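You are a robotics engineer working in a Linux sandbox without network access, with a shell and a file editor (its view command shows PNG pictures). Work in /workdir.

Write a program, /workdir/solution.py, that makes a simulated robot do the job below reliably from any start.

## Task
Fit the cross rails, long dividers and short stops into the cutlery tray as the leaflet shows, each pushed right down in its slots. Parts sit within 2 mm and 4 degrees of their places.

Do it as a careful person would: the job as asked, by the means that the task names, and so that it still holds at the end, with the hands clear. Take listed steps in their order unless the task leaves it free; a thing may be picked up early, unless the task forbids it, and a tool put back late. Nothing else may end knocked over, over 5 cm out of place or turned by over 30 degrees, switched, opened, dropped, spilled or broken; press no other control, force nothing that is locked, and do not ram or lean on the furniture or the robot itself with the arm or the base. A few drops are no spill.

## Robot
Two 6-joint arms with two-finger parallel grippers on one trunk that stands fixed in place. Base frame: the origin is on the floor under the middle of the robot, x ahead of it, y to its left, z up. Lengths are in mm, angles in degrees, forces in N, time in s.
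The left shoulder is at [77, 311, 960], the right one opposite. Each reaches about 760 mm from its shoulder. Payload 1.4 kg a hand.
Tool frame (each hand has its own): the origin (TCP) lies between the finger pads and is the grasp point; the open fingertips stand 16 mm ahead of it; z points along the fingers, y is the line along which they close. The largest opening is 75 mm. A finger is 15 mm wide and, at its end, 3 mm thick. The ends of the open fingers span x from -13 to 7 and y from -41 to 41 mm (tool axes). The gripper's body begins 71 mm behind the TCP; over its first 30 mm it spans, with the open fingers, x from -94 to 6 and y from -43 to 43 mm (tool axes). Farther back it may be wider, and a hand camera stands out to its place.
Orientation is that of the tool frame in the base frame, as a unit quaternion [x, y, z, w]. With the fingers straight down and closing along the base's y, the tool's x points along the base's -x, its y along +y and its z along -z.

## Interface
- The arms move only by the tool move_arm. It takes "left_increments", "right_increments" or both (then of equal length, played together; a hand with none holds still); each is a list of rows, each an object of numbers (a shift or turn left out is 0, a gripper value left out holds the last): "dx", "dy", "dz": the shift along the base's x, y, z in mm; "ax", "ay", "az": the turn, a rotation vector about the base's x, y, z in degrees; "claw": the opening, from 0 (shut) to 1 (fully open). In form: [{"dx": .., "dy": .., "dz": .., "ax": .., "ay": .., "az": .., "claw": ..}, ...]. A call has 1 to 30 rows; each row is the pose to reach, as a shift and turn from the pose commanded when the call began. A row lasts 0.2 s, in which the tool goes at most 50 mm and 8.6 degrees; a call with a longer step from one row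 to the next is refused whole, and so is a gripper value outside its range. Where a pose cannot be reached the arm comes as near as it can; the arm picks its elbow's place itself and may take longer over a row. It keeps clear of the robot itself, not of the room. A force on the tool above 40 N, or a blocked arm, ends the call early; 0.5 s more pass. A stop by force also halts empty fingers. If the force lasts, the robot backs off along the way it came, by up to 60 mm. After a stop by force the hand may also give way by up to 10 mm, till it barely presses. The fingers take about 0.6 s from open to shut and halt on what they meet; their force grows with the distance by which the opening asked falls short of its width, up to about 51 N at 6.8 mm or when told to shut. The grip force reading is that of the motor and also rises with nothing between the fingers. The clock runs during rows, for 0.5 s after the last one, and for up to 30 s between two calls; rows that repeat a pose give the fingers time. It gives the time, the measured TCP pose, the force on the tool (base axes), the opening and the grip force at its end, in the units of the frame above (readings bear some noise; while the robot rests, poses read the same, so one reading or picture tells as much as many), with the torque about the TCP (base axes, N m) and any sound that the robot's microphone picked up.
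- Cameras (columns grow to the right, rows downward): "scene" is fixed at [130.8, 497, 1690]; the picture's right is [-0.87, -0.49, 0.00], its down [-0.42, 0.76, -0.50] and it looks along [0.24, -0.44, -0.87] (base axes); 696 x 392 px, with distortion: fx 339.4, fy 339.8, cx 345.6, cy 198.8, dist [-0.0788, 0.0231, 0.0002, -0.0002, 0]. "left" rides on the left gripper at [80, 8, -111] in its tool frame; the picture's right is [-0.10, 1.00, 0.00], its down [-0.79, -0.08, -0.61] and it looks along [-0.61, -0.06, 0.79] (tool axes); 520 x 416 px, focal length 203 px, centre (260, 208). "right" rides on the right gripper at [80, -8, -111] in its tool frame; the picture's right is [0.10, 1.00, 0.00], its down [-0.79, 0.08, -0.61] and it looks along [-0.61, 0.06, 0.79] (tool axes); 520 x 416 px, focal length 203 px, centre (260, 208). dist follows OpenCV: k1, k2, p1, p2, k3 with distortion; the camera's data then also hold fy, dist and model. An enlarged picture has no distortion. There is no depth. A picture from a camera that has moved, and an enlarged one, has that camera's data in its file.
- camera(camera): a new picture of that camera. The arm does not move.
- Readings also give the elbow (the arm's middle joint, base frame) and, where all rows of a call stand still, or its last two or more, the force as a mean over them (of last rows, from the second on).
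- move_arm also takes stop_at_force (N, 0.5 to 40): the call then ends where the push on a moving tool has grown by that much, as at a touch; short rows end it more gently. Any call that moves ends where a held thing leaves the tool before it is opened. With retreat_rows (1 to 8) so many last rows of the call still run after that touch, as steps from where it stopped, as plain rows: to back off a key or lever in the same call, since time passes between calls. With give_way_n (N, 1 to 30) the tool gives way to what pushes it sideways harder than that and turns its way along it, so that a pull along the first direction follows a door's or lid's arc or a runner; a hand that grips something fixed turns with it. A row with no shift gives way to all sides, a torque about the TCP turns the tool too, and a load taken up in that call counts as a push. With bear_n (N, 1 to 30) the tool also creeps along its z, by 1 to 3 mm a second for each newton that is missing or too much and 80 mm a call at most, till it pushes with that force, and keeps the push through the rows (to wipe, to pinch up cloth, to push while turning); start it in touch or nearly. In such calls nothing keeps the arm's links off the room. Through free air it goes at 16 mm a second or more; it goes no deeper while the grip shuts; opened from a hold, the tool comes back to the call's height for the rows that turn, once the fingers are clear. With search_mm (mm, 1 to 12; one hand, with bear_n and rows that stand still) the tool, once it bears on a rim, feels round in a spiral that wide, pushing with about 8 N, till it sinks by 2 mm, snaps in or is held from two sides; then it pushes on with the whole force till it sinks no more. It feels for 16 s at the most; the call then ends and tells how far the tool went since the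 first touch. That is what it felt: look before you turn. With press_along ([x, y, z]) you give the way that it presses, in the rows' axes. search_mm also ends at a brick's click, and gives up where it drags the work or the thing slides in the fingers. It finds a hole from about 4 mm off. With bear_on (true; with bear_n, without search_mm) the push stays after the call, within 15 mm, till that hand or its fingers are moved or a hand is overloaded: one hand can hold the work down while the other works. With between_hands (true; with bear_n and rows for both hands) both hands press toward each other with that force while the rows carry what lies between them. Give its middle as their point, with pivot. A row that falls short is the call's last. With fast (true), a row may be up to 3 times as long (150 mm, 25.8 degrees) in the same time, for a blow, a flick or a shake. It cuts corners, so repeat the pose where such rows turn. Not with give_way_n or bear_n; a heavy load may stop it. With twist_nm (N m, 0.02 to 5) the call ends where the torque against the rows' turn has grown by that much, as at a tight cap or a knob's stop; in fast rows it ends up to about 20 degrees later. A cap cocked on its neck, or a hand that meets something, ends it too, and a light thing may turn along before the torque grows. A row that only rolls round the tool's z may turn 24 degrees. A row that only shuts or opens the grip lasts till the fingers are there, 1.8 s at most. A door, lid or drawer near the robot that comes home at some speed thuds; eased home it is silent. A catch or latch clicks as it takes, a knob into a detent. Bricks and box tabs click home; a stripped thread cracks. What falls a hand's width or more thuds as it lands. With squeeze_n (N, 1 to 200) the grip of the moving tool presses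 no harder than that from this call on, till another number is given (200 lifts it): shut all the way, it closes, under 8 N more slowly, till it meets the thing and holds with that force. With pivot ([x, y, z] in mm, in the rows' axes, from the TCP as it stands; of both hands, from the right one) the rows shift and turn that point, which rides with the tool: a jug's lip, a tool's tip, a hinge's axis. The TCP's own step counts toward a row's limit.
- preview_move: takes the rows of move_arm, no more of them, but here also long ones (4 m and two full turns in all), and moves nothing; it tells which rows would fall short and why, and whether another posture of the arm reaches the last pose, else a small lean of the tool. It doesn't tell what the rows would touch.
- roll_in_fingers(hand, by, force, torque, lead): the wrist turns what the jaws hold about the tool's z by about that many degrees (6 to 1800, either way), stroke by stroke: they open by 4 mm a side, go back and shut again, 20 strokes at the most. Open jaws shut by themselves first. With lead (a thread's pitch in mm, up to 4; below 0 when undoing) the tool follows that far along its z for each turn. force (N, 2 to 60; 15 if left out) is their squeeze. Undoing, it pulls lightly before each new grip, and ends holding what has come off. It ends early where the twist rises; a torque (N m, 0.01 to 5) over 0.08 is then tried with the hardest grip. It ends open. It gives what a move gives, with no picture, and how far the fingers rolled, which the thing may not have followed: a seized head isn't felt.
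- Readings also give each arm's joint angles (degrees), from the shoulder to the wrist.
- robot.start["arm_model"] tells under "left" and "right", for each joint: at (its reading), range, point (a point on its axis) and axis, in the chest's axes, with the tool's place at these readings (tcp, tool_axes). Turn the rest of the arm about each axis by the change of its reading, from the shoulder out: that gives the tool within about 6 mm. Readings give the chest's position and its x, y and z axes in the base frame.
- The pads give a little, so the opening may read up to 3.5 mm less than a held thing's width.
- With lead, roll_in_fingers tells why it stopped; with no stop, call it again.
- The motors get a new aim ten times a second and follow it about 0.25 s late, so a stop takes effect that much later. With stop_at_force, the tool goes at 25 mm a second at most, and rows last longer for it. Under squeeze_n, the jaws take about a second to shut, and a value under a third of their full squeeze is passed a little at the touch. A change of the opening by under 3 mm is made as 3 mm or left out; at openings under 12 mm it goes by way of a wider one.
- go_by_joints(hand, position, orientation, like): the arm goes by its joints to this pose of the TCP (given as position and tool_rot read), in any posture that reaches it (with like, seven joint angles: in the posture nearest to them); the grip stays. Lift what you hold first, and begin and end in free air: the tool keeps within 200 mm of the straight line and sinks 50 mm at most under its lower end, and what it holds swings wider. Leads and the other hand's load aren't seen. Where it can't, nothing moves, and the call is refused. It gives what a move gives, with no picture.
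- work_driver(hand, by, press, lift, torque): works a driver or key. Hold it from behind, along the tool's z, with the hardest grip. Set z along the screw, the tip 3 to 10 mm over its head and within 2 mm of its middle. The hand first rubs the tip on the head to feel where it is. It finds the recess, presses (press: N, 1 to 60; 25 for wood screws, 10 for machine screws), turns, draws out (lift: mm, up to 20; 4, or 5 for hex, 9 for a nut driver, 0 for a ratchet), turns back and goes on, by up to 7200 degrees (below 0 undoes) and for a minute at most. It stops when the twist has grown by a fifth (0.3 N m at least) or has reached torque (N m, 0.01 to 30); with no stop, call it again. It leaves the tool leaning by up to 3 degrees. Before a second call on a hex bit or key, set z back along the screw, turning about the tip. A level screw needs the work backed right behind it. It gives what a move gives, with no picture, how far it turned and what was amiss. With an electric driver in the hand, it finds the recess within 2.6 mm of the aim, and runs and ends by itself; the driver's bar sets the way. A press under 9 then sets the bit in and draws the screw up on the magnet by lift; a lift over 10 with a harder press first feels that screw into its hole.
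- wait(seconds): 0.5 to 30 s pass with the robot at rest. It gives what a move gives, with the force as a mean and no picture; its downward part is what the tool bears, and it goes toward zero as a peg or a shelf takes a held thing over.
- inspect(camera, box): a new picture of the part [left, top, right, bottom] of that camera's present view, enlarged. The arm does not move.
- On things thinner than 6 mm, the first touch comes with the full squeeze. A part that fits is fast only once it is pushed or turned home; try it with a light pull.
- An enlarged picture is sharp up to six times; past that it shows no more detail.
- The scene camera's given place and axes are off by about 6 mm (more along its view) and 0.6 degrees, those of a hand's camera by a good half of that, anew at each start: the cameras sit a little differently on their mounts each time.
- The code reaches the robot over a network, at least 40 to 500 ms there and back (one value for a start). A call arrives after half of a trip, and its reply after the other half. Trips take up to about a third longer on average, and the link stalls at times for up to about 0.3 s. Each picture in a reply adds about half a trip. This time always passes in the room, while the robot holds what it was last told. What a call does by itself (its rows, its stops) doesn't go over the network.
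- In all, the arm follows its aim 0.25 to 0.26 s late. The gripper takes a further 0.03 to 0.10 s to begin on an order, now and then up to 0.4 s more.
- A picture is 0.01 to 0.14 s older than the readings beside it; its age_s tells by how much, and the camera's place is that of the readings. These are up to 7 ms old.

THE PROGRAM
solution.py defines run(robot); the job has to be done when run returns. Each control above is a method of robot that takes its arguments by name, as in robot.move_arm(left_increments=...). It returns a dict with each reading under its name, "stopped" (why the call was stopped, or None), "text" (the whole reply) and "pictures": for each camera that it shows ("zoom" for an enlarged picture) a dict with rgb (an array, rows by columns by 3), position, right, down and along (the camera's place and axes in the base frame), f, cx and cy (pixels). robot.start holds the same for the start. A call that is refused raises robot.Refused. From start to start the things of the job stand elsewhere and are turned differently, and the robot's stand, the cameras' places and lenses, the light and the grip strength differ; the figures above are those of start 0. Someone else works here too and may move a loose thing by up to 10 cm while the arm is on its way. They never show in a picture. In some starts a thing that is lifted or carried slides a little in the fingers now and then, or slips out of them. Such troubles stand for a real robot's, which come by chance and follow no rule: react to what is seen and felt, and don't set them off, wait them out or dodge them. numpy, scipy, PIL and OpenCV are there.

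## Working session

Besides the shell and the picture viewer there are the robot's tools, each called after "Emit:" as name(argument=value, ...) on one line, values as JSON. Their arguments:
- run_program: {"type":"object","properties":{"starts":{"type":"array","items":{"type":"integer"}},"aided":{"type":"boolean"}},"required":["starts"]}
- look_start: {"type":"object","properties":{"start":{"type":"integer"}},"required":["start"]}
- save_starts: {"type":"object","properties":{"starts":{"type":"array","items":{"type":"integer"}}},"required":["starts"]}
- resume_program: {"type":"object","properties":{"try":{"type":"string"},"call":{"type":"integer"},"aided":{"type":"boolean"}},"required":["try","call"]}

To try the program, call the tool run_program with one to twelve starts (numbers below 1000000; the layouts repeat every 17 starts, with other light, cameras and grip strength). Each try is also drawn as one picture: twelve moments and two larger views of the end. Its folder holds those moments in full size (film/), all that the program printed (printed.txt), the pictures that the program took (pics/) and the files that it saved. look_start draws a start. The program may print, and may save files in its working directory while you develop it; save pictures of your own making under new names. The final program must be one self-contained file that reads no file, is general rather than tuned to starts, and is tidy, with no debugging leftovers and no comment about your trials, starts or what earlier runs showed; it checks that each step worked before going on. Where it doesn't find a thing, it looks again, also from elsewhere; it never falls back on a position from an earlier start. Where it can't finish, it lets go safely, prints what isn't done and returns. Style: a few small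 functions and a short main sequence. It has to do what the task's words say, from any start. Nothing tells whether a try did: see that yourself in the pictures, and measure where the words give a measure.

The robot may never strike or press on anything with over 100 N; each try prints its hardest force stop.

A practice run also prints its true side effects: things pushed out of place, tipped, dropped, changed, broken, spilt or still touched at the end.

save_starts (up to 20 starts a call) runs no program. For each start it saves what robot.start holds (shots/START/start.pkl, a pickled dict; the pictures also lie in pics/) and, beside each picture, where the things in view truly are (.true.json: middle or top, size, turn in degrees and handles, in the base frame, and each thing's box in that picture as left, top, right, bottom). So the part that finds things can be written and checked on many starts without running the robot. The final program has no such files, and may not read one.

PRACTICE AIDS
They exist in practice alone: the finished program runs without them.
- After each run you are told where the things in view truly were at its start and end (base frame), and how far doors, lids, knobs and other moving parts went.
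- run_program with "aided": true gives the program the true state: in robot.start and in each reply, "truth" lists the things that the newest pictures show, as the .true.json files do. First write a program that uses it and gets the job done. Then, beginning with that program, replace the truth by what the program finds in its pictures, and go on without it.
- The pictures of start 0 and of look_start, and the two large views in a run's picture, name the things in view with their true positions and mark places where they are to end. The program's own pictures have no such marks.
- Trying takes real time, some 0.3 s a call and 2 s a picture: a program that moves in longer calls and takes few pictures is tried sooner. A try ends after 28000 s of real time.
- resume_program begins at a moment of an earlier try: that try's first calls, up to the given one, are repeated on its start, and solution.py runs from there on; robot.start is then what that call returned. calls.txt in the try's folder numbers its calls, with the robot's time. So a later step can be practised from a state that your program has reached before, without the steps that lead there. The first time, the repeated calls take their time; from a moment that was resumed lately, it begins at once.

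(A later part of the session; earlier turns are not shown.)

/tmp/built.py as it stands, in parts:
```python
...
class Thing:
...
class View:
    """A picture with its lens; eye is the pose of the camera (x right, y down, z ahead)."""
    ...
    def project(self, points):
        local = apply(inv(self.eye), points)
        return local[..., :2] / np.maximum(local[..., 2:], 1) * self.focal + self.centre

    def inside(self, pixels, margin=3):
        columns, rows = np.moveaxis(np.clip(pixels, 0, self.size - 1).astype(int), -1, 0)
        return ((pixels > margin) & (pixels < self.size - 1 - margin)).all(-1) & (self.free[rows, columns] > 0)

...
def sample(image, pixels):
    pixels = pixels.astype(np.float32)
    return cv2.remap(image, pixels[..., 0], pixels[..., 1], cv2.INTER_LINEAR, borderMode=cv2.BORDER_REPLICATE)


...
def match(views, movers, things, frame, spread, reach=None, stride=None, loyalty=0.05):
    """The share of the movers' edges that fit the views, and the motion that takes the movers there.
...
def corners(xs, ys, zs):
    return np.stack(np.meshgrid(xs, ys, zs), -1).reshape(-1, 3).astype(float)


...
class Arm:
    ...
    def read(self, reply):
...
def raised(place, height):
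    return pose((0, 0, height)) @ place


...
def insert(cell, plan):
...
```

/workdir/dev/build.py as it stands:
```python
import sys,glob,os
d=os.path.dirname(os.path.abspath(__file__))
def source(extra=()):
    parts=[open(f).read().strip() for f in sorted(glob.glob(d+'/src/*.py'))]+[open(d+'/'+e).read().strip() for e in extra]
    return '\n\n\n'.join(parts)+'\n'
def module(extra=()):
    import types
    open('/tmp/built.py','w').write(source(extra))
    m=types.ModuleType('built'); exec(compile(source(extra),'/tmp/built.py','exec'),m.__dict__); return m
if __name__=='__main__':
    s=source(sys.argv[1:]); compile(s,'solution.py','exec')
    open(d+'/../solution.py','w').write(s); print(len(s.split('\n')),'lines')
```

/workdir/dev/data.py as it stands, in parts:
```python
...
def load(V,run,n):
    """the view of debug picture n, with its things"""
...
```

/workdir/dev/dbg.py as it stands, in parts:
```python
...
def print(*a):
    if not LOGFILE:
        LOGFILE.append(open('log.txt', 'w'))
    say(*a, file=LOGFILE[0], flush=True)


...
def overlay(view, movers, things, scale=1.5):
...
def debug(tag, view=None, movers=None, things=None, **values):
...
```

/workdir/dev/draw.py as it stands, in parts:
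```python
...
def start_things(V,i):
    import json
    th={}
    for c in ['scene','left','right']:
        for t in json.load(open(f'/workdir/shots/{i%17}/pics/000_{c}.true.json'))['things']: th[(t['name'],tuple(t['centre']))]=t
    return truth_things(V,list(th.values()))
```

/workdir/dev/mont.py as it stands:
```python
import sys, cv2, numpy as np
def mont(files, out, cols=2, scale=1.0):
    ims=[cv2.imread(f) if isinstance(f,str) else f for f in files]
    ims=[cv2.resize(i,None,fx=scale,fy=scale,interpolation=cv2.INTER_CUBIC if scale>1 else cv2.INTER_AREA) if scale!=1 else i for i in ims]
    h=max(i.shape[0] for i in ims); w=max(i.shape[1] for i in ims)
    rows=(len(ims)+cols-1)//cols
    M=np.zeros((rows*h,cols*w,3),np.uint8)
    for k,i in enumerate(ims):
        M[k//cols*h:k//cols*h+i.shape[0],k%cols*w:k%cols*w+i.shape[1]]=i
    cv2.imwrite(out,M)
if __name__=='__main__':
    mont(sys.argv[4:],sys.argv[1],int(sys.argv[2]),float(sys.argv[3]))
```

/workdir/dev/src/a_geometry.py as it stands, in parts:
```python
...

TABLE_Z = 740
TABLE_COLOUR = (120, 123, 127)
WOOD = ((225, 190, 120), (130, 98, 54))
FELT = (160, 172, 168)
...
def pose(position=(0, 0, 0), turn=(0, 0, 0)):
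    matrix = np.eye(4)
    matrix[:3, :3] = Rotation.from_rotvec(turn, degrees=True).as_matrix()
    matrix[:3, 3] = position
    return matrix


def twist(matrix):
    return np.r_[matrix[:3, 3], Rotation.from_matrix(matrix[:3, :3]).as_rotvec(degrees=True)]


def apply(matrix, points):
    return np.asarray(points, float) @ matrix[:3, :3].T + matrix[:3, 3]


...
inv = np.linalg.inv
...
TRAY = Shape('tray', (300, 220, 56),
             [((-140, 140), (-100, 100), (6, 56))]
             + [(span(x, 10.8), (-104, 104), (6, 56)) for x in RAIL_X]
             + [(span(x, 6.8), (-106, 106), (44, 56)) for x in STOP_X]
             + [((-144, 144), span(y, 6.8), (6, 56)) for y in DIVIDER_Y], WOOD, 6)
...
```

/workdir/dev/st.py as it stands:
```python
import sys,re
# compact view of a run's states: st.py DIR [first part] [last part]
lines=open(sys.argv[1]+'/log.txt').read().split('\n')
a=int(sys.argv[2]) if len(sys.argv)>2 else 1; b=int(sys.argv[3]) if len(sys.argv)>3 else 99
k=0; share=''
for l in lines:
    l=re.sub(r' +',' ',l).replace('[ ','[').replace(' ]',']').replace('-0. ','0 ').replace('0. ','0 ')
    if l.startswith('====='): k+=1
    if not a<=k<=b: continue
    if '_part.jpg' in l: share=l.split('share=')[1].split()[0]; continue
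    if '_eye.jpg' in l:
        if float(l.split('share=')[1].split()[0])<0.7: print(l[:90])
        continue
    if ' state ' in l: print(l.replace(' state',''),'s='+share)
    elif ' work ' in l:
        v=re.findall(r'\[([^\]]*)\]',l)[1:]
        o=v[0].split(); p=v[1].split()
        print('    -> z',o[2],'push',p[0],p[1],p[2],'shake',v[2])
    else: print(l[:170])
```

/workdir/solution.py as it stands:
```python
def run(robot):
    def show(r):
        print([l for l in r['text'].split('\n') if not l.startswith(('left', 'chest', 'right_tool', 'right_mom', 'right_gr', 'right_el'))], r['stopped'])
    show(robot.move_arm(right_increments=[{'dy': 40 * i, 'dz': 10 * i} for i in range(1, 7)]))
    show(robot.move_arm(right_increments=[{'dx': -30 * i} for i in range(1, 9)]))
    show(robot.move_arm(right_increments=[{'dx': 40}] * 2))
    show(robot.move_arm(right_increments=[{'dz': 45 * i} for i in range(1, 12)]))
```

```bash
cd /workdir/dev; cat > src/b_wsearch.py <<'EOF'
GRID = 3
GROUND = np.stack(np.meshgrid(np.arange(90, 900, GRID), np.arange(-750, 750, GRID)), -1)


def colour_map(views, height, colours):
    """How much like one of these colours each spot of a level plane looks, on average over the views."""
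    points = np.dstack([GROUND, np.full(GROUND.shape[:2], height)])
    total, count = 0, 0.3
    for view in views:
        pixels = view.project(points)
        seen = view.inside(pixels)
        difference = np.log(sample(view.rgb, pixels) + 15)[:, :, None] - np.log(np.add(colours, 15), dtype=np.float32)
        light = difference.mean(-1, keepdims=True)
        likeness = np.exp(-(((difference - light) / 0.15) ** 2).sum(-1) - (light[..., 0] / 0.5) ** 2).max(-1)
        total, count = total + likeness * seen, count + seen
    return (total / count).astype(np.float32)


def pattern_mean(image, points, turn):
    """The map's mean over a pattern of points, for each place of the pattern at this turn."""
    cells = np.round(apply(pose(turn=(0, 0, turn)), points)[:, :2] / GRID).astype(int)
    half = np.abs(cells).max(0)
    kernel = np.zeros(2 * half[::-1] + 1, np.float32)
    np.add.at(kernel, tuple((cells + half).T[::-1]), 1 / len(cells))
    return cv2.filter2D(image, -1, kernel, borderType=cv2.BORDER_CONSTANT)


def best_places(score, turns, z, count):
    """The poses at the highest peaks of score(turn), which gives a map."""
    maps = np.array([score(turn) for turn in turns])
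    best = maps.max(0)
    peaks = np.argwhere((best == maximum_filter(best, 5)) & (best > 0.1))
    peaks = peaks[np.argsort(-best[tuple(peaks.T)])[:count]]
    debug('peaks', score=best[tuple(peaks.T)])
    return [pose((*GROUND[i, j], z), (0, 0, turns[maps[:, i, j].argmax()])) for i, j in peaks]


def tray_places(view):
    """Where a wooden rim surrounds felt."""
    rim = cv2.dilate(colour_map([view], TABLE_Z + 56, WOOD), np.ones((5, 5)))
    felt = colour_map([view], TABLE_Z + 6, [FELT])
    ring = TRAY.points[TRAY.points[:, 2] == 56]
    floor = corners(np.linspace(-110, 110, 23), np.linspace(-70, 70, 15), 0)
    return best_places(lambda turn: pattern_mean(rim, ring, turn) * pattern_mean(felt, floor, turn), np.arange(-90, 90, 4), TABLE_Z, 3)


def part_places(views, shape, tray, count):
    """Where a bar of this shape's length and colour stands, clear of the tray."""
    length, width, height = shape.size
    top, side = colour_map(views, FOOT_Z + height, shape.colours[:1]), colour_map(views, FOOT_Z + 0.6 * height, shape.colours)
    beside = (np.abs(apply(inv(tray.pose), np.dstack([GROUND, top]))[..., :2]) > TRAY.size[:2] / 2 + 5).any(-1)
    image = np.sqrt(top * side) * beside
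    bar, flanks = (corners(np.arange(-length / 2, length / 2), ys, 0) for ys in ((0,), (-width / 2 - 9, width / 2 + 9)))
    ends = corners(np.outer((-1, 1), length / 2 + np.arange(4, 15)).ravel(), 0, 0)

    def score(turn):
        return pattern_mean(image, bar, turn) - pattern_mean(image, flanks, turn) - 0.4 * pattern_mean(image, ends, turn)

    return best_places(score, np.arange(-90, 90, 400 / length), FOOT_Z, count)
EOF
sed -i 's/^TABLE_Z = 740/TABLE_Z, FOOT_Z = 740, 744/' src/a_geometry.py
cat > /tmp/t3.py <<'EOF'
import sys; sys.path.insert(0,'/workdir/dev')
import build,data,pickle,numpy as np,cv2,json,glob,time,draw,os
os.chdir('/tmp/sim')
V=build.module(['dbg.py'])
V.debug=lambda tag,*a,**k: print('   ',tag,k) 
np.set_printoptions(precision=2,suppress=True,linewidth=200)
for s in (0,4,14,2,16,6,13):
    run='/workdir/runs/013_start%d'%s
    views=[data.load(V,run,n)[0] for n in range(1,9)]
    things=data.load(V,run,8)[1]; tray=things[0]
    print(run)
    for sh,n in ((V.RAIL,2),(V.DIVIDER,3),(V.STOP,4)):
        t=time.time()
        ps=V.part_places(views,sh,tray,n+3)
        out=[]
        for p in ps:
            true=min([t for t in things if t.shape is sh],key=lambda t:np.linalg.norm(t.pose[:3,3]-p[:3,3]))
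            d=V.twist(V.inv(true.pose)@p); out.append('(%.0f %.0f %.0f)'%(d[0],d[1],(d[5]+90)%180-90))
        print(sh.name,'%.1fs'%(time.time()-t),*out)
EOF
python3 /tmp/t3.py
```

```text
/workdir/runs/013_start0
    peaks {'score': array([0.42, 0.37, 0.26, 0.26, 0.25], dtype=float32)}
cross rail 2.0s (1 1 1) (1 -3 1) (61 -3 1) (64 -2 1) (-56 -2 -1)
    peaks {'score': array([0.38, 0.25, 0.25, 0.23, 0.23, 0.22], dtype=float32)}
long divider 2.7s (1 2 1) (1 -2 1) (1 0 -1) (-35 2 1) (-62 2 1) (43 -2 1)
    peaks {'score': array([0.47, 0.42, 0.4 , 0.37, 0.37, 0.22, 0.22], dtype=float32)}
short stop 0.8s (3 -2 0) (3 -1 0) (6 -3 0) (-6 -1 -9) (3 -4 -9) (-513 -367 7) (240 149 -44)
/workdir/runs/013_start4
    peaks {'score': array([0.49, 0.35, 0.34, 0.33, 0.32], dtype=float32)}
cross rail 2.0s (-2 4 1) (1 -3 1) (31 4 -1) (-53 4 1) (58 4 1)
    peaks {'score': array([0.29, 0.29, 0.21, 0.21, 0.21, 0.18], dtype=float32)}
long divider 2.6s (-2 2 1) (4 -3 1) (64 -3 1) (-41 -3 1) (19 2 1) (26 10 3)
    peaks {'score': array([0.37, 0.37, 0.34, 0.29, 0.19, 0.17, 0.17], dtype=float32)}
short stop 0.7s (0 -2 0) (0 -1 0) (3 -3 0) (0 -1 0) (132 143 -44) (-519 19 -9) (-342 -361 29)
/workdir/runs/013_start14
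    peaks {'score': array([0.43, 0.43, 0.33, 0.3 , 0.3 ], dtype=float32)}
cross rail 1.9s (-2 4 1) (1 -3 1) (25 4 -1) (61 -3 1) (-53 4 1)
    peaks {'score': array([0.5 , 0.38, 0.33, 0.31, 0.3 , 0.29], dtype=float32)}
long divider 2.6s (-2 2 1) (1 -3 1) (-1 10 1) (37 -3 1) (-59 2 1) (61 -3 1)
    peaks {'score': array([0.43, 0.42, 0.4 , 0.39, 0.23, 0.2 , 0.16], dtype=float32)}
short stop 0.7s (0 -1 0) (3 -2 0) (0 -1 0) (3 -3 0) (372 128 -1) (225 155 -37) (-510 -364 -1)
/workdir/runs/013_start2
    peaks {'score': array([0.5 , 0.45, 0.35, 0.31, 0.31], dtype=float32)}
cross rail 1.9s (2 -3 1) (2 -2 1) (59 -3 1) (-58 -3 1) (62 -2 1)
    peaks {'score': array([0.41, 0.29, 0.23, 0.23, 0.22, 0.21], dtype=float32)}
long divider 2.6s (-1 2 1) (-4 3 1) (21 7 2) (-0 10 -1) (29 -3 1) (42 8 2)
    peaks {'score': array([0.44, 0.4 , 0.4 , 0.39, 0.23, 0.22, 0.2 ], dtype=float32)}
short stop 0.7s (0 -3 -1) (0 0 0) (3 -2 0) (3 -1 0) (168 156 -37) (-489 -2 79) (-477 18 -73)
/workdir/runs/013_start16
    peaks {'score': array([0.51, 0.36, 0.33, 0.33, 0.26], dtype=float32)}
cross rail 2.0s (-1 4 1) (-1 -0 2) (44 4 -1) (59 4 1) (59 1 2)
    peaks {'score': array([0.37, 0.36, 0.3 , 0.27, 0.27, 0.24], dtype=float32)}
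long divider 2.7s (-1 2 1) (-1 -3 1) (38 -3 1) (56 -3 1) (65 -3 1) (2 -2 1)
    peaks {'score': array([0.44, 0.41, 0.4 , 0.38, 0.3 , 0.28, 0.23], dtype=float32)}
short stop 0.7s (3 -3 0) (3 -3 0) (3 -1 0) (3 -2 0) (-501 -171 7) (-519 -174 7) (117 159 -30)
/workdir/runs/013_start6
    peaks {'score': array([0.43, 0.32, 0.29, 0.26, 0.19], dtype=float32)}
cross rail 2.0s (0 0 1) (21 0 1) (57 0 1) (-60 0 -1) (111 0 1)
    peaks {'score': array([0.35, 0.31, 0.28, 0.27, 0.27, 0.23], dtype=float32)}
long divider 2.7s (-3 4 1) (-8 12 1) (0 2 -1) (21 1 2) (30 1 2) (-57 4 -1)
    peaks {'score': array([0.48, 0.43, 0.43, 0.41, 0.36, 0.31, 0.28], dtype=float32)}
short stop 0.8s (1 -1 0) (1 1 0) (1 1 0) (1 0 0) (-713 2 0) (-575 -65 14) (-566 -62 14)
/workdir/runs/013_start13
    peaks {'score': array([0.41, 0.34, 0.27, 0.25, 0.23], dtype=float32)}
cross rail 2.0s (-1 4 0) (-1 -2 0) (59 4 0) (63 -2 0) (-49 1 2)
    peaks {'score': array([0.46, 0.42, 0.41, 0.25, 0.24, 0.22], dtype=float32)}
long divider 2.7s (-1 1 0) (1 3 0) (2 1 -1) (-54 -1 -1) (-58 3 0) (91 -1 2)
    peaks {'score': array([0.37, 0.37, 0.36, 0.35, 0.2 , 0.17, 0.17], dtype=float32)}
short stop 0.8s (1 -1 -2) (1 -1 -2) (1 -1 -2) (1 -1 -2) (166 144 -24) (817 -529 -31) (319 148 12)
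```

```bash
cd /workdir/dev; cat > /tmp/t4.py <<'EOF'
import sys; sys.path.insert(0,'/workdir/dev')
import build,data,pickle,numpy as np,cv2,json,glob,time,draw,os
os.chdir('/tmp/sim')
V=build.module(['dbg.py'])
SC=[]
V.debug=lambda tag,*a,**k: SC.append(k.get('score'))
np.set_printoptions(precision=2,suppress=True,linewidth=200)
def fit(view,place):
    tray=V.Thing(V.TRAY,place)
    for lat in (((12,12,30,0,0,4),(3,3,15,1,1,2)),(),()):
        share,motion=V.match([view],[tray],[tray],V.raised(tray.pose,40),(6,6,12,3,3,3),*lat)
        tray.pose=motion@tray.pose
    return share,tray.pose
for s in (0,1,13):
    shots=pickle.load(open('/workdir/runs/014_start%d/shots.pkl'%s,'rb'))
    true=[t for t in draw.start_things(V,s) if t.shape is V.TRAY][0].pose
    for side,pic,eye,free in shots:
        v=V.View(pic,eye); v.free=free
        t=time.time(); ps=V.tray_places(v); t=time.time()-t
        print(s,side,SC[-1],'%.1f'%t,[V.twist(V.inv(true)@p)[[0,1,5]].round().tolist() for p in ps])
        for p in ps[:1]:
            t=time.time()
            r=[fit(v,p@f) for f in (np.eye(4),V.HALF_TURN)]
            print('      ',*['%.2f %s'%(a,V.twist(V.inv(true)@b).round(1)) for a,b in r],'%.1f'%(time.time()-t))
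EOF
python3 /tmp/t4.py
```

```text
0 left [0.3  0.19 0.19] 0.5 [[-35.0, 10.0, 2.0], [-53.0, -35.0, -86.0], [-5.0, -32.0, -86.0]]
       0.94 [-19.9  -1.   -8.5  -1.6   2.9   0.8] 0.87 [ -19.9   -1.    -8.4   -4.5   -2.5 -179.1] 0.2
0 left [0.29 0.2  0.17] 0.5 [[-38.0, 13.0, 2.0], [-8.0, -32.0, -90.0], [-62.0, -32.0, -90.0]]
       0.97 [-26.6  11.2 -11.8  -0.6   3.4   0.8] 0.87 [ -26.5   11.1  -11.8   -5.2   -0.9 -179.2] 0.2
0 left [0.32 0.2  0.2 ] 0.5 [[-26.0, 1.0, 2.0], [4.0, -41.0, -86.0], [-53.0, -38.0, -90.0]]
       0.95 [-16.7  -6.5  -5.   -1.7   2.6   1. ] 0.85 [ -16.7   -6.6   -5.1   -4.1   -2.7 -178.9] 0.2
0 right [0.25 0.12 0.12] 0.5 [[-14.0, 4.0, 2.0], [-167.0, 214.0, -90.0], [-167.0, 241.0, -90.0]]
       0.96 [-13.6   8.2   0.6   0.2  -0.5   2.6] 0.88 [ -13.5    8.4    0.5    0.7    0.5 -177.4] 0.2
0 right [0.47 0.21 0.2 ] 0.5 [[-2.0, 4.0, 2.0], [34.0, -35.0, -90.0], [31.0, 46.0, -86.0]]
       0.96 [-4.1  4.8  4.2  0.4 -0.7  2.5] 0.84 [  -3.9    5.     3.9    1.2    0.9 -177.5] 0.2
0 right [0.4  0.18 0.17] 0.5 [[-26.0, 1.0, 2.0], [10.0, 43.0, -86.0], [-107.0, -2.0, 2.0]]
       0.94 [-18.6   6.7  -1.8  -0.3  -0.1   2.4] 0.84 [ -18.5    6.7   -1.8    0.2   -0.4 -177.7] 0.2
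1 left [0.26 0.25 0.22] 0.5 [[6.0, -75.0, -2.0], [15.0, -60.0, 14.0], [48.0, -57.0, -82.0]]
       0.59 [  6.8 -75.8   2.    6.   -3.1  -0.7] 0.57 [  6.8 -75.5   2.3  -5.   -9.4 179. ] 0.2
1 left [0.21 0.21 0.21] 0.5 [[12.0, -42.0, 2.0], [48.0, -69.0, -90.0], [51.0, -78.0, -90.0]]
       0.97 [ -1.3 -27.8  26.4  -3.9  -2.1  -0.9] 0.80 [  0.6 -29.8  24.2  -3.1   6.8 178.9] 0.2
1 left [0.1 0.1 0.1] 0.5 [[138.0, 297.0, 10.0], [111.0, 237.0, -78.0], [105.0, 225.0, -86.0]]
       0.11 [140.9 294.4  -4.7  -1.3   1.3   9.5] 0.12 [ 135.5  295.9   -2.4    1.5   -0.9 -169.3] 0.2
1 right [0.4  0.21 0.21] 0.5 [[9.0, 3.0, -2.0], [42.0, -36.0, -90.0], [42.0, 39.0, -90.0]]
       0.95 [ 5.5  5.9  7.2  0.6 -1.5 -2. ] 0.82 [  5.6   6.    7.1  -2.4  -1.  178. ] 0.2
1 right [0.17 0.17 0.16] 0.5 [[132.0, 306.0, 6.0], [93.0, 312.0, 18.0], [96.0, 267.0, -90.0]]
       0.13 [136.  304.1  -4.7  -1.   -1.3   5.3] 0.16 [ 126.2  303.   -11.7   -3.2    1.3 -175.7] 0.3
1 right [0.31 0.23 0.22] 0.6 [[15.0, 3.0, -2.0], [45.0, 0.0, -2.0], [57.0, 0.0, -2.0]]
       0.98 [12.8  4.4  6.7  0.3 -1.8 -2.2] 0.80 [ 13.7   4.7   6.   -2.6  -0.8 177.7] 0.2
13 left [0.45 0.27 0.24] 0.6 [[12.0, 8.0, 5.0], [50.0, -30.0, -83.0], [-24.0, -33.0, -87.0]]
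       0.93 [11.3  2.9 -5.2  1.   0.   4.2] 0.79 [  11.4    2.8   -5.2   -0.     1.4 -175.8] 0.2
13 left [0.12 0.12] 0.6 [[-153.0, -255.0, -87.0], [-143.0, -253.0, -87.0]]
       0.26 [-152.8 -252.9   24.8   -2.5   -2.   -86.7] 0.25 [-156.3 -261.8    7.6   -2.7    1.8   94.9] 0.3
13 left [0.45 0.27 0.25] 0.5 [[18.0, 6.0, 5.0], [54.0, -30.0, -87.0], [-18.0, -35.0, -87.0]]
       0.90 [18.8  0.4 -5.   0.7 -0.2  4.4] 0.73 [  18.8    0.3   -5.     0.4    1.  -175.6] 0.3
13 right [0.23] 0.5 [[31.0, 10.0, 1.0]]
       0.91 [15.2  1.1 22.6  1.5 -2.7 -0.4] 0.86 [ 15.4   1.2  22.5  -4.2  -2.6 179.5] 0.2
13 right [0.3  0.18] 0.5 [[12.0, 12.0, 1.0], [61.0, 40.0, -91.0]]
       0.98 [ 9.1 10.5 13.8  2.2 -2.1 -0.1] 0.84 [  9.2  10.5  13.8  -3.3  -3.4 179.8] 0.2
13 right [0.1 0.1 0.1] 0.5 [[-136.0, -243.0, -91.0], [-139.0, -253.0, -91.0], [-96.0, -206.0, -3.0]]
       0.31 [-126.8 -253.    14.6    2.8   -2.4  -90.9] 0.31 [-136.3 -254.8   24.4   -1.1   -2.1   89.1] 0.2
```

```bash
cd /workdir; for s in 0 4 6 13 16; do echo == $s; grep -h " miss " runs/013_start$s/log.txt | sed -n '4p;8p' | sed 's/  */ /g' | cut -c1-220; done; python3 - <<'EOF'
import re,glob,numpy as np
np.set_printoptions(precision=2,suppress=True,linewidth=200)
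M=[];S=[]
for f in glob.glob('/workdir/runs/013_start*/log.txt'):
    t=open(f).read(); t=t[t.index('====='):]
    for m in re.finditer(r'_eye.jpg share=([\d.]+) moved=\[([^\]]*)\]',t):
        S.append(float(m[1])); M.append(np.array(m[2].split(),float))
S=np.array(S);M=np.array(M)
print(len(S),np.percentile(S,[0,1,5,25,50]))
print(np.percentile(np.abs(M[S>.6]),[50,90,99,100],axis=0))
EOF
python3 dev/st.py runs/013_start2 6 7 | head -70
```

```text
== 0
[14] miss joints=[ 20.2 45.3 55.9 59.4 66.1 -42.6] miss=[0.9 0.4 1.4 0.4] offsets=[ 0.9 -0.4 0.5 -2.5 2.3 -0.5] base=[-7.8 8. -1.1 0.3 -0. -0.3]
[23] miss joints=[ 42.2 57.8 32.2 67.4 111.2 41.1] miss=[1. 1. 0.8 1. ] offsets=[-0.2 -0. 0.4 -0.1 -0.1 1.8] base=[-1.3 -4.4 0.1 -0.5 0.1 -0.6]
== 4
[14] miss joints=[28.6 22.1 82.4 45.5 89.4 -1.9] miss=[0.6 1.1 1.9 1. ] offsets=[ 0.2 -0.6 0.4 -0.1 0.5 1.7] base=[-5.4 5.5 0. 0.4 0.3 0.4]
[23] miss joints=[34.6 31.2 69. 50.1 89.8 1.3] miss=[0.5 1.1 1. 0.6] offsets=[-0.2 -0.1 0.6 -0.4 -0.7 -1.8] base=[ 0.3 -5. -0.5 -0.4 -0.1 -0.3]
== 6
[14] miss joints=[54.9 29.2 71.2 48.2 86.5 0.5] miss=[0.8 0.8 0.8 0.5] offsets=[-0. -0.2 1.2 0.7 2.8 -0.8] base=[ 3.1 1.1 -1.2 0.4 -0.2 -0.3]
[24] miss joints=[ 19.8 -9.3 128.8 31.5 90.3 -1.6] miss=[1.4 1.5 1.5 1.4] offsets=[ 0.7 -0.5 0.3 -1.2 0.5 2.8] base=[-8.7 -7.3 0.7 -0.3 0.4 -0.2]
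== 13
[15] miss joints=[ 23. -7.2 127. 31.1 92.2 4.9] miss=[1.2 0.9 0.9 1.3] offsets=[ 0.1 -0.1 0.3 -1.2 -1.7 -4.1] base=[-2.7 7.3 0.9 0.3 0.1 0.3]
[24] miss joints=[53.8 25.1 78. 45.2 87.8 0.9] miss=[0.7 1.6 1.9 0.8] offsets=[ 0.1 -0.6 0.8 1.1 2.1 -0.8] base=[-0.4 -4.4 -0.8 -0.6 0.1 0.1]
== 16
[14] miss joints=[ 35.5 1.1 107. 39.5 90.1 1.7] miss=[0.7 0.6 0.7 1. ] offsets=[-0.2 -0.3 0.9 1.7 0.5 -0.7] base=[ 4.9 4.9 1.2 0.3 0.1 -0.2]
[23] miss joints=[ 27.6 26.9 73.4 61.9 65.9 -51.7] miss=[0.9 0.8 0.9 0.5] offsets=[ 0.2 0.3 0.1 -1.4 0.1 2.2] base=[-2.2 -7.5 -0.5 -0.4 -0.2 -0.2]
1320 [0.   0.47 0.53 0.85 0.9 ]
[[ 0.2   0.3   0.2   0.1   0.1   0.1 ]
 [ 1.6   1.6   1.1   0.28  0.2   0.3 ]
 [ 4.76  4.38  2.8   0.7   0.6   0.7 ]
 [12.8  12.3   6.1   2.9   3.2   2.4 ]]
===== short stop left cost 6.5 [95. 77.2] width 6.0 lean 40 28.0
[227] shut miss=[-1.2 1.4 0.3 -0.3 0 0.3] w=5.0
[230] post tool=[331.2 29.9 982.1] heading=15.0 joints=[58.4 10.1 99.8 33.8 118.5 32.2] cost=6.69 options=32
[233] x=-5.2 y=[2.8 2.9] h=[72.2 71.1] F=[-1.5 0.7 0.2] slip=[-6. -0.1 4.3 0.1 -0.9 0.] err=[0.5 -0.3 -0.4 1.] s=0.8
[237] x=-1.82 y=[0.5 0.2] h=[53.6 53.8] F=[-1.4 -0.1 0.3] slip=[-5.9 -0.1 4.7 0 -0.7 0.1] err=[0.3 -0.6 -0.3 0.] s=0.77
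[240] x=-0.72 y=[0.6 0.2] h=[54.7 55.] F=[-2.1 0.1 0.5] slip=[-5.9 -0.1 4.8 0 -0.7 0.1] err=[0.4 -0.5 -0.1 0.] s=0.75
    -> z 50 push 0 0 -2.5 shake 0 0 0
[244] x=0.89 y=[0.7 0.6] h=[47.6 48.] F=[0.6 -0.7 1.] slip=[-5.9 -0.2 4.8 0 -0.6 0.1] err=[-0.1 -0.4 -0.2 0.] s=0.73
    -> z 50 push 0 0 -3 shake 1.2 0 0.
[247] x=0.75 y=[6.1 5.7] h=[36.5 37.1] F=[-2.1 0 -0.2] slip=[-5.8 -0.1 4.9 0 -0.6 0.1] err=[0.7 -0.7 -0.2 2.] s=0.6
[251] x=0.74 y=[-0.7 -1.1] h=[16.7 16.9] F=[-1.9 0.2 0.] slip=[-6. 0.1 5.2 -0.1 -0.5 0.1] err=[-0.1 -1. -0.2 0.] s=0.64
[258] x=0.64 y=[0.1 0.] h=[16.4 16.5] F=[-0.3 -0.3 0.1] slip=[-5.9 0 5.3 0 -0.4 0.] err=[-0.2 -0.1 -0.6 0.] s=0.6
    -> z 12. push 0 0 -2.5 shake 0 0 0
[262] x=0.65 y=[0.1 0.1] h=[9.1 9.3] F=[-0.7 -0.2 0.4] slip=[-5.8 0 5.2 0 -0.5 0.] err=[-0.2 0.1 -0.8 0.] s=0.65
    -> z 0 push 0 0 -3 shake 0 0 0
[265] x=0.52 y=[-0.1 -0.5] h=[-0.1 -0.] F=[0.5 -0.6 3.1] slip=[-6.1 0.2 5.4 -0.1 -0.5 0.1] err=[0.8 -0.2 -1. 0.] s=0.97
    -> z 0 push 0 0 -8 shake 0 0 0
RESULT True
[271] x=-0.01 y=[-0.1 -0.1] h=[0.1 -0.1] home=0.85 err=[0.4 -0.1 0 0.] s=0.85
===== short stop left cost 3.5 [50 25.8] width 6.0 lean 25 28.0
[279] shut miss=[-0.3 0.2 -0.1 0 -0.1 -0.] w=5.0
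[282] post tool=[354. -70.1 983.6] heading=45.0 joints=[35.8 -7.3 119.3 23. 83. -8.1] cost=9.22 options=31
[285] x=0.88 y=[-0.5 -0.7] h=[75.7 75.8] F=[-2.6 1.8 0.2] slip=[-1.8 0 -0.7 0.1 0.1 0.] err=[0.6 -0.4 -0.2 1.] s=0.8
[292] x=-0.26 y=[-0.3 -0.3] h=[55.1 55.4] F=[-1. -0.2 -0.2] slip=[-1.8 0 -0.9 0 0.2 0.1] err=[0.3 -0.3 0.2 0.] s=0.61
    -> z 50 push 0 0 -2.5 shake 0 0 0
[296] x=1.42 y=[2.7 2.7] h=[45. 45.8] F=[0.6 -0.3 0.5] slip=[-1.7 -0.1 -0.9 0.1 0.2 0.] err=[0.8 -0.6 0.4 1.] s=0.53
[302] x=-0.23 y=[-0.6 -0.6] h=[17.2 17.1] F=[-0.5 -0.2 -0.3] slip=[-1.5 0 -1.1 0 0.1 -0.] err=[0.6 -0.6 0.2 0.] s=0.55
    -> z 12. push 0 0 -2.5 shake 0 0 0
[306] x=1.68 y=[0.3 0.5] h=[7.8 8.] F=[0.7 0 1.1] slip=[-1.6 0.2 -1.2 0 0.1 -0.] err=[0.4 -0.7 0.9 0.] s=0.71
    -> z 0 push 0 0 -3 shake 0 0 0
[309] x=1.89 y=[0.7 0.7] h=[1.1 1.4] F=[-1.5 1.4 4.3] slip=[-1.5 0.2 -1.1 0 0.1 0.] err=[1.5 -0.4 0.2 0.] s=0.68
    -> z 0 push 0 0 -8 shake 0 0 0
RESULT True
[315] x=-0.04 y=[0.1 0.1] h=[-0.3 -0.1] home=0.59 err=[-0.3 -0.9 -0.2 0.] s=0.59
```

```bash
cd /workdir; for s in 0 2 4 6 7 13 14 16; do echo == $s $(awk '/=====/{k++} /_eye.jpg/{split($3,a,"="); if (a[2]<0.62) printf "%d:%s:%s ", k, substr($2,1,4), a[2]}' runs/013_start$s/log.txt); done
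```

```text
== 0
== 2
== 4 7:d238:0.34 7:d242:0.2
== 6 5:d206:0.51 6:d207:0.48 6:d210:0.58 6:d211:0.51 6:d214:0.55 6:d218:0.52 6:d222:0.52 6:d226:0.53 6:d230:0.5 6:d234:0.5 6:d238:0.49 6:d242:0.51 6:d246:0.53 6:d250:0.55 6:d254:0.54 6:d258:0.58 6:d262:0.56 6:d266:0.56 6:d270:0.53 7:d273:0.5 7:d276:0.6 7:d277:0.48 7:d280:0.61 7:d281:0.44 7:d284:0.61 7:d285:0.46 7:d288:0.61 7:d289:0.48 7:d292:0.59 7:d293:0.5 7:d296:0.47 7:d300:0.46 7:d304:0.47 7:d307:0.59 7:d308:0.45 7:d310:0.61 7:d311:0.49 7:d314:0.61 7:d315:0.51 7:d319:0.54 8:d322:0.46 8:d325:0.57 8:d326:0.51 8:d328:0.52 8:d329:0.48 8:d331:0.52 8:d332:0.49 8:d334:0.53 8:d335:0.48 8:d337:0.53 8:d338:0.48 8:d340:0.53 8:d341:0.48 8:d343:0.53 8:d344:0.48 8:d346:0.54 8:d347:0.48 8:d349:0.52 8:d350:0.48 8:d352:0.54 8:d353:0.48 8:d355:0.52 8:d356:0.47 8:d358:0.53 8:d359:0.48 8:d361:0.55 8:d362:0.5 8:d364:0.55 8:d365:0.48 8:d367:0.51 8:d368:0.47 8:d370:0.53 8:d371:0.48 8:d373:0.52 8:d374:0.47 8:d376:0.53 8:d377:0.51 8:d379:0.52 8:d380:0.49 8:d382:0.54 8:d383:0.48 8:d385:0.51 8:d386:0.46 8:d388:0.53 8:d389:0.47 8:d391:0.52 8:d392:0.46 8:d394:0.53 8:d395:0.47 8:d397:0.51 8:d398:0.5 8:d400:0.54 8:d401:0.48 8:d403:0.52 8:d404:0.49 8:d406:0.48 8:d407:0.51 8:d409:0.56 8:d410:0.5
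== 7
== 13
== 14 3:d099:0.0
== 16
```

```bash
cd /workdir; python3 dev/mont.py /tmp/a.png 2 0.9 runs/013_start6/d206_eye.jpg runs/013_start6/d207_eye.jpg runs/013_start4/d238_eye.jpg runs/013_start14/d099_eye.jpg; python3 dev/st.py runs/013_start6 4 5 | cut -c1-150 | head -50
```

```text
===== long divider right cost 0.0 [0 0.] width 6.0 lean 0 28.0
[173] shut miss=[-1.4 -0.1 -1.1 0.1 -0.3 -0.] w=5.3
[176] post tool=[391.2 62.1 1026.5] heading=-90.0 joints=[23.7 13.7 83.5 59. 46.9 -57.] cost=3.44 options=23
[179] x=-3.14 y=[0.2 0.6] h=[73. 74.] F=[-1.2 -0.7 -0.5] slip=[-0.6 0.2 -1.5 0.2 -0.1 0.1] err=[0.8 0.4 -0.5 0.] s=0.81
[183] x=0.71 y=[0.8 1.9] h=[54.8 54.4] F=[0.2 0.9 0.4] slip=[-0.5 0.1 -1.7 0.3 -0.2 0.2] err=[0.8 0.4 -0.4 0.] s=0.83
[186] x=0.85 y=[0.7 1.] h=[54.3 54.2] F=[2.2 0.4 -0.1] slip=[-0.5 0.1 -1.6 0.3 -0.2 0.2] err=[-0.1 -0.1 -0.8 0.] s=0.87
    -> z 50 push 0 0 -3. shake 0 0 0
[190] x=-0.38 y=[-0.5 -0.] h=[48.1 46.7] F=[-1.3 0.2 0.7] slip=[-0.4 0.1 -1.7 0.3 -0.2 0.1] err=[-0.3 0.8 -0.6 0.] s=0.87
    -> z 47. push 1.5 0 -4. shake 0 1. 287.
[193] x=1.72 y=[0.8 -0.4] h=[44.1 38.9] F=[-1.4 0.5 -0.9] slip=[-0.4 0.1 -1.7 0.2 -0.1 0.1] err=[0.2 0.1 -0.5 1.] s=0.87
    -> z 17.5 push 0 0 -3 shake 0 0 0
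[196] x=-0.47 y=[0.6 0.4] h=[14.7 12.6] F=[-0.6 0.3 0.3] slip=[-0.5 0.3 -1.6 0 -0.2 0.1] err=[0.7 0.1 -0.4 1.] s=0.76
    -> z 0 push 0 0 -3 shake 0 0 0
[199] x=0.13 y=[0.9 0.2] h=[0.1 -0.2] F=[-0.4 0 1.8] slip=[-0.5 0.3 -1.6 -0.1 -0.3 0.1] err=[0.2 0.2 -1.1 0.] s=0.82
    -> z 0 push 0 0 -8 shake 0 0 0
RESULT True
[205] x=0.13 y=[0.3 0.1] h=[-0.2 -0.1] home=0.96 err=[0.1 0.2 -0.1 0.] s=0.96
===== long divider right cost 0.0 [0 -51.5] width 6.0 lean 0 28.0
[212] shut miss=[0.2 0.2 -1. -0.1 -0.1 -0.1] w=5.3
[215] post tool=[387.2 -42.1 979.2] heading=-90.0 joints=[37.2 22.4 84.2 40.2 52.9 -41.7] cost=3.08 options=22
[218] x=-9.28 y=[-0.8 -2.5] h=[77.2 75.] F=[-1.3 0 -1.] slip=[3.7 0.2 -4.6 0.2 0.5 0.1] err=[0 -0.1 -0.9 0.] s=0.86
[222] x=1.09 y=[0.5 -0.2] h=[55. 54.5] F=[0.5 0.2 -0.3] slip=[3.8 0.2 -4.5 0.2 0.4 0.1] err=[0.2 0.6 -1.2 0.] s=0.79
    -> z 50 push 0 0 -3. shake 0 0 0
[226] x=0.56 y=[0.2 -0.1] h=[47.5 46.6] F=[0.6 -0.2 0.9] slip=[3.8 0.3 -4.5 0.2 0.4 0.1] err=[-0.3 0.5 -1. 0.] s=0.76
    -> z 47. push 1.5 0 -4. shake 0 1. 287.
[229] x=2.06 y=[0.3 -0.1] h=[44.2 39.3] F=[-0.3 -0.1 -1.4] slip=[3.8 0.2 -4.5 0.2 0.5 0.1] err=[0.6 -0.3 -1.3 1.] s=0.78
    -> z 17.7 push 0 0 -3 shake 0 0 0
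[232] x=-1.73 y=[0.2 -0.3] h=[16.6 15.] F=[1. 0.9 -0.1] slip=[4. 0.3 -4.7 0 0.4 0.1] err=[0.5 0.4 -0.2 0.] s=0.85
    -> z 0 push 0 0 -3 shake 0 0 0
[235] x=-0.58 y=[0.2 -0.2] h=[0.2 -0.2] F=[-1. -0.4 1.3] slip=[4.3 0.3 -4.8 0 0.3 0.1] err=[-0.5 0.4 -1. 0.] s=0.89
    -> z 0 push 0 0 -8 shake 0 0 0
RESULT True
[241] x=-0.16 y=[-0.1 -0.1] h=[0.1 -0.1] home=0.97 err=[-0.1 0.3 0 0.] s=0.97
[250] tray held w=9.8 miss=[-0.2 -0.6 0.2 0.1 -0.1 -0.2]
[257] d206_eye.jpg share=0.51 moved=[6.3 4.9 -0.1 0.1 0.1 -0.7]
[257] tray slid tray=[343. -184.7 740 0 0 -1.4]
truth tray [array([383., -189., 740., 0., 0., 0.])]
```

View /tmp/a.png

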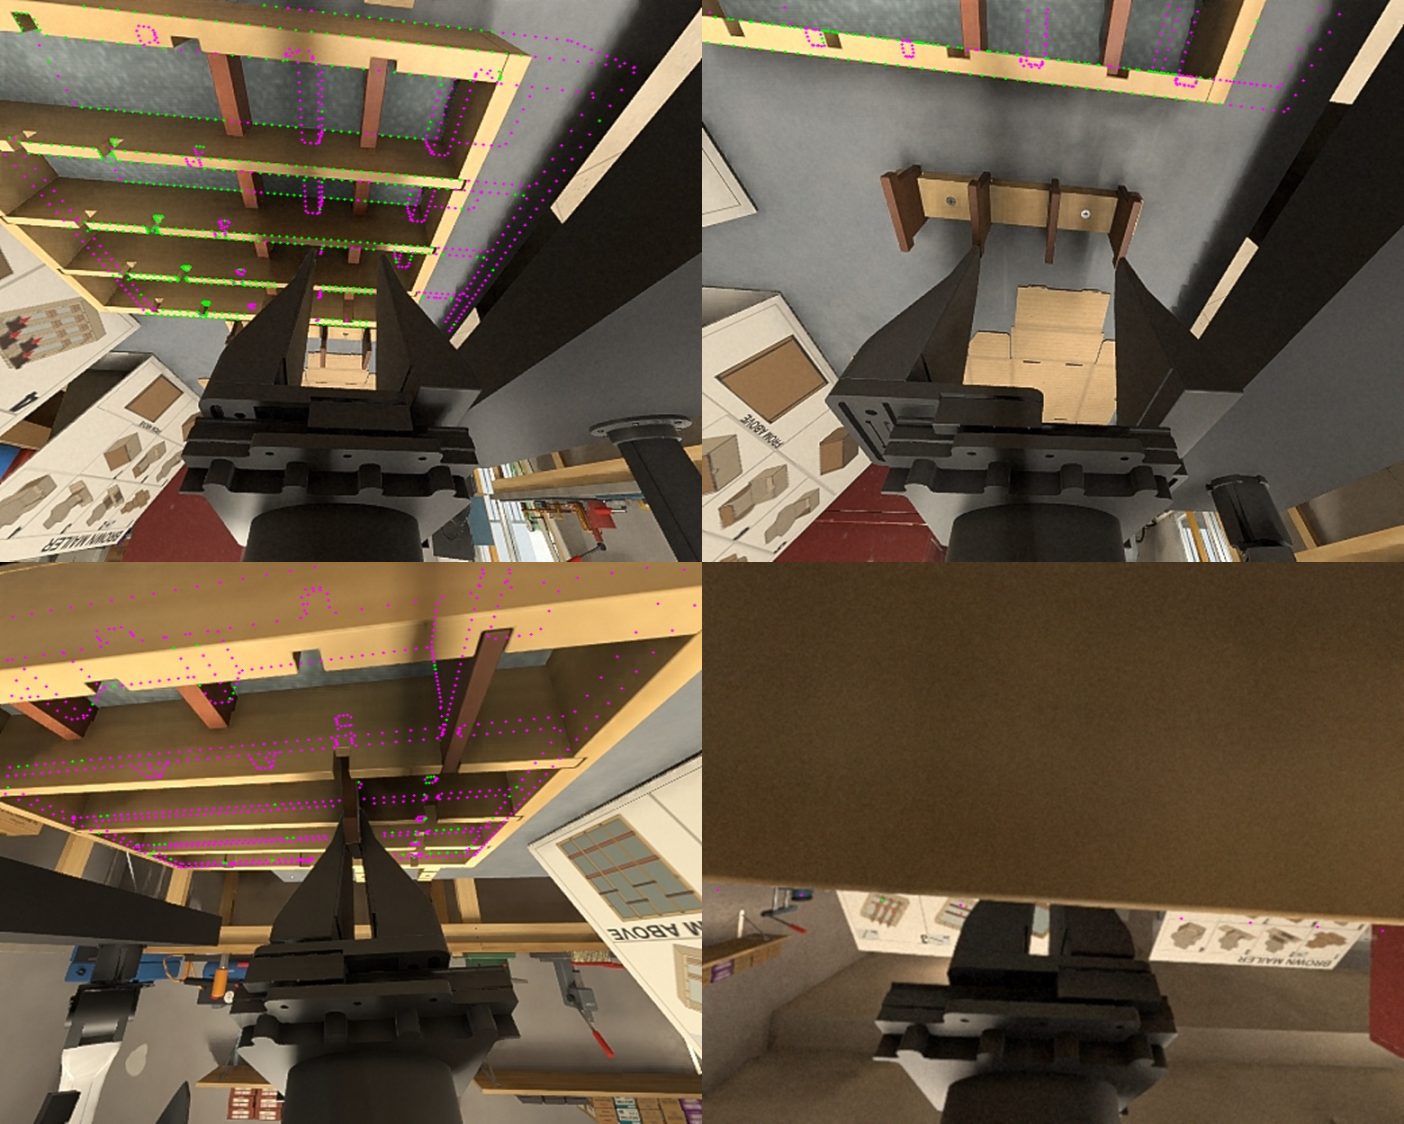

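```bash
cd /workdir; python3 dev/st.py runs/013_start14 3 3 | cut -c1-170 | head -30; grep -n "d09[5-9]\|d10[0-2]" runs/013_start14/log.txt | cut -c1-150;  python3 dev/mont.py /tmp/a.png 3 0.6 runs/013_start14/d09[5-9]*.jpg runs/013_start14/d100*.jpg
```

```text
===== long divider right cost 9.3 [0 51.5] width 6.0 lean 45 28.0
[109] shut miss=[0.6 0.3 -0.6 -0.1 0.1 -0.2] w=5.2
[112] post tool=[427.5 274.7 1029.] heading=-60.0 joints=[-8.7 6.5 91.6 61.2 48. -63.8] cost=5.24 options=34
[115] x=-1.14 y=[-3.5 -2.] h=[82. 54.6] F=[-1.4 -2.3 -1.8] slip=[0.5 0.1 -0.7 0 5.4 -0.1] err=[0.2 -0.3 0.2 5.] s=0.81
[122] x=0.82 y=[0 1.1] h=[55.6 56.2] F=[0.2 -0.1 -0.8] slip=[0.6 0.2 -0.7 0 5.4 -0.2] err=[-0.2 0.1 -0.1 0.] s=0.88
[126] x=0.12 y=[-0.2 1.] h=[54.8 54.7] F=[-0.3 -0.8 -0.4] slip=[0.6 0.2 -0.7 0 5.4 -0.2] err=[0.1 -0.1 -0.2 0.] s=0.88
[130] x=0.66 y=[-0.1 0.] h=[55.2 55.5] F=[-1.1 -3.5 -0.4] slip=[0.6 0.2 -0.7 0 5.4 -0.2] err=[-0.4 0.5 -0.7 0.] s=0.87
    -> z 50 push 0 0 -3. shake 0 0 0
[134] x=-1.98 y=[-0.3 -0.8] h=[42.4 37.4] F=[4.1 4.1 -0.2] slip=[0.4 0.1 -1.1 0.1 5.3 -0.1] err=[0.5 0.1 -0.1 1.] s=0.87
    -> z 15.9 push 0 0 -3 shake 0 0 0
[137] x=-0.88 y=[-0.2 -0.6] h=[10.6 7.6] F=[1.7 1.2 0.9] slip=[1.2 0.2 -0.8 0.1 5.6 -0.2] err=[0.4 0.1 -0.9 1.] s=0.96
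    -> z 0 push 0 0 -3 shake 0 0 0
[140] d099_eye.jpg share=0.0 moved=[0 0 0 0 0 0.]
[140] x=-0.17 y=[0.4 -1.] h=[0.3 -0.6] F=[1.4 0.6 3.4] slip=[1. -0.2 -0.9 0.1 5.4 0.1] err=[-0.1 0.2 -1.2 1.] s=0.98
    -> z 0 push 0 0 -8 shake 0 0 0
RESULT True
[146] x=0.03 y=[0.2 0.3] h=[0 -0.1] home=0.8 err=[0 -0.2 0 0.] s=0.8
152:[137] d095_eye.jpg share=0.96 moved=[ 1.9 -0.7  1.  -0.1 -0.3 -0.1]
153:[137] d096_part.jpg share=0.96 moved=[ 0.8  0.2  0.3  0.1  0.2 -0.2]
154:[137] d097_part.jpg share=0.96 moved=[ 0.8  0.2  0.3  0.1  0.2 -0.2]
157:[139] d098_eye.jpg share=0.88 moved=[ 0.1 -0.1 -0.1 -0.  -0.   0. ]
158:[140] d099_eye.jpg share=0.0 moved=[-0.  0.  0.  0.  0.  0.]
159:[140] d100_part.jpg share=0.98 moved=[-0.2 -0.2 -0.1  0.1 -0.2  0.1]
160:[140] d101_part.jpg share=0.98 moved=[-0.2 -0.2 -0.1  0.1 -0.2  0.1]
164:[145] d102_eye.jpg share=0.92 moved=[ 0.2 -0.1  0.1 -0.  -0.  -0. ]
```

View /tmp/a.png

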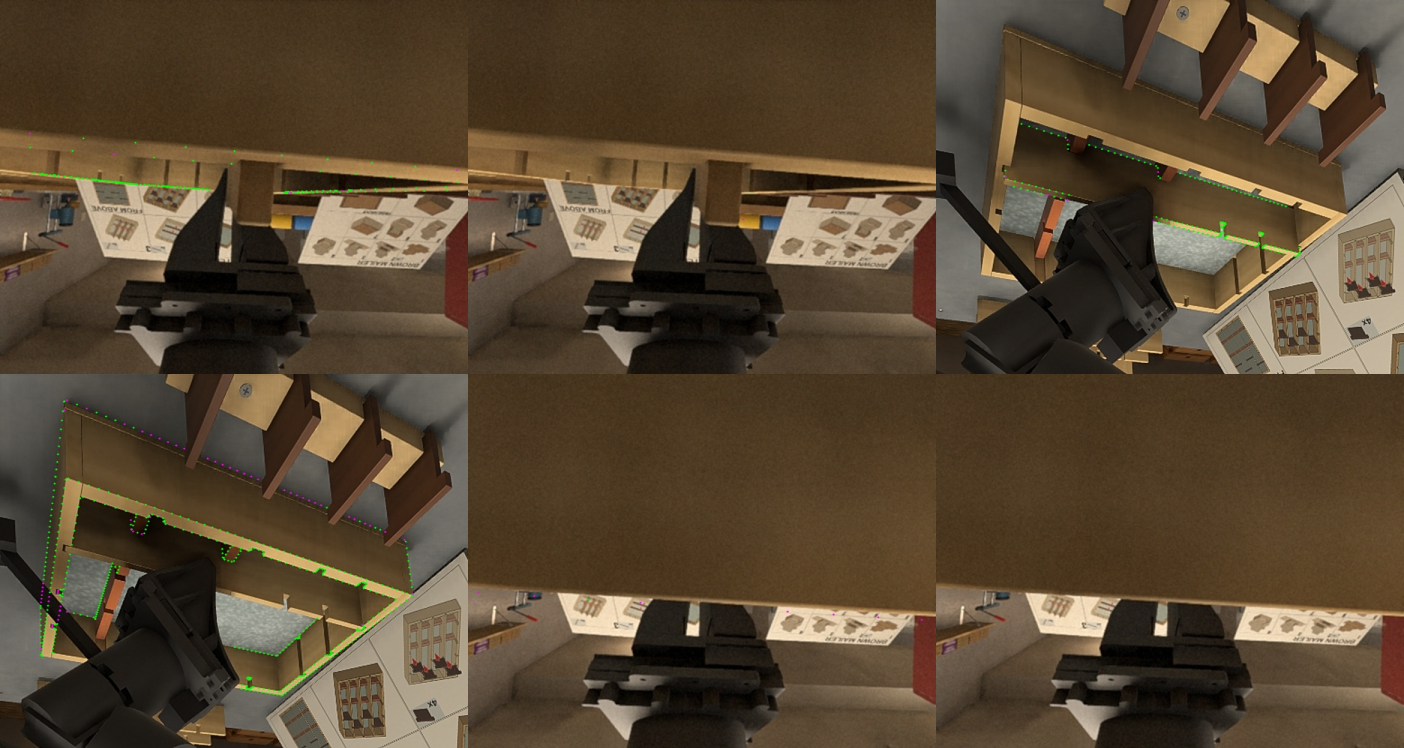

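```bash
cd /workdir; python3 - <<'EOF'
import re,glob,numpy as np
np.set_printoptions(precision=2,suppress=True,linewidth=200)
far=[];own=[];part={}
for f in glob.glob('/workdir/runs/01[23]_start*/log.txt'):
    if 'start6' in f: continue
    L=open(f).read().split('\n'); kind=None
    for i,l in enumerate(L):
        if l.startswith('====='): kind=l.split()[2]
        if kind and '_eye.jpg' in l:
            s=float(re.search(r'share=([\d.]+)',l)[1])
            (far if '_eye.jpg' in L[i+1] else own).append(s)
        if kind and ' state ' in l and 'share' in L[i-1]:
            part.setdefault(kind+('H' if 'home' in l else ''),[]).append(float(re.search(r'share=([\d.]+)',L[i-1])[1]))
for n,a in [('far',far),('own',own)]+list(part.items()): print(n,len(a),np.percentile(a,[0,1,5,25,50,90]))
EOF
```

```text
far 519 [0.72 0.75 0.77 0.84 0.89 0.95]
own 586 [0.   0.77 0.8  0.87 0.91 0.95]
rail 88 [0.43 0.51 0.58 0.66 0.72 0.83]
railH 14 [0.72 0.72 0.72 0.79 0.86 0.94]
divider 138 [0.58 0.76 0.79 0.82 0.86 0.92]
dividerH 21 [0.8  0.8  0.81 0.85 0.89 0.97]
stop 223 [0.16 0.22 0.27 0.51 0.6  0.81]
stopH 29 [0.3  0.32 0.44 0.62 0.75 0.85]
```

```bash
cd /workdir; grep -n "_part.jpg" runs/013_start2/log.txt | awk -F'[][]' '$2>=285 && $2<=315' | cut -c1-60; python3 - <<'EOF'
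import sys; sys.path.insert(0,'/workdir/dev')
import build,data,re,numpy as np,cv2,mont
V=build.module(['dbg.py'])
run='/workdir/runs/013_start2'
ims=[]
for l in open(run+'/log.txt'):
    m=re.match(r'\[(\d+)\] d(\d+)_part',l)
    if m and int(m[1]) in (292,296,302,315):
        v,things,movers=data.load(V,run,int(m[2]))
        im=V.overlay(v,movers,things,3)
        c=(v.project(V.apply(movers[0].pose,(0,0,25)))*3).astype(int)
        im=cv2.copyMakeBorder(im,170,170,170,170,0)
        ims.append(im[c[1]:c[1]+340,c[0]:c[0]+340])
mont.mont(ims[::2]+ims[1::2],'/tmp/a.png',4,1)
EOF
```

```text
333:[285] d216_part.jpg share=0.8 moved=[-1.5 -0.  -0.6  0.1
334:[285] d217_part.jpg share=0.8 moved=[-1.5 -0.  -0.6  0.1
338:[292] d220_part.jpg share=0.61 moved=[ 0.   0.  -0.2  0.
339:[292] d221_part.jpg share=0.61 moved=[ 0.   0.  -0.2  0.
344:[296] d224_part.jpg share=0.53 moved=[ 0.2 -0.1 -0.1  0.
345:[296] d225_part.jpg share=0.53 moved=[ 0.2 -0.1 -0.1  0.
349:[302] d228_part.jpg share=0.55 moved=[ 0.1 -0.  -0.2  0.
350:[302] d229_part.jpg share=0.55 moved=[ 0.1 -0.  -0.2  0.
355:[306] d232_part.jpg share=0.71 moved=[-0.1  0.2 -0.1 -0.
356:[306] d233_part.jpg share=0.71 moved=[-0.1  0.2 -0.1 -0.
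361:[309] d236_part.jpg share=0.68 moved=[ 0.1  0.2  0.1  0.
362:[309] d237_part.jpg share=0.68 moved=[ 0.1  0.2  0.1  0.
368:[315] d240_part.jpg share=0.59 moved=[-0.   0.1 -0.2 -0.
369:[315] d241_part.jpg share=0.59 moved=[-0.   0.1 -0.2 -0.
```

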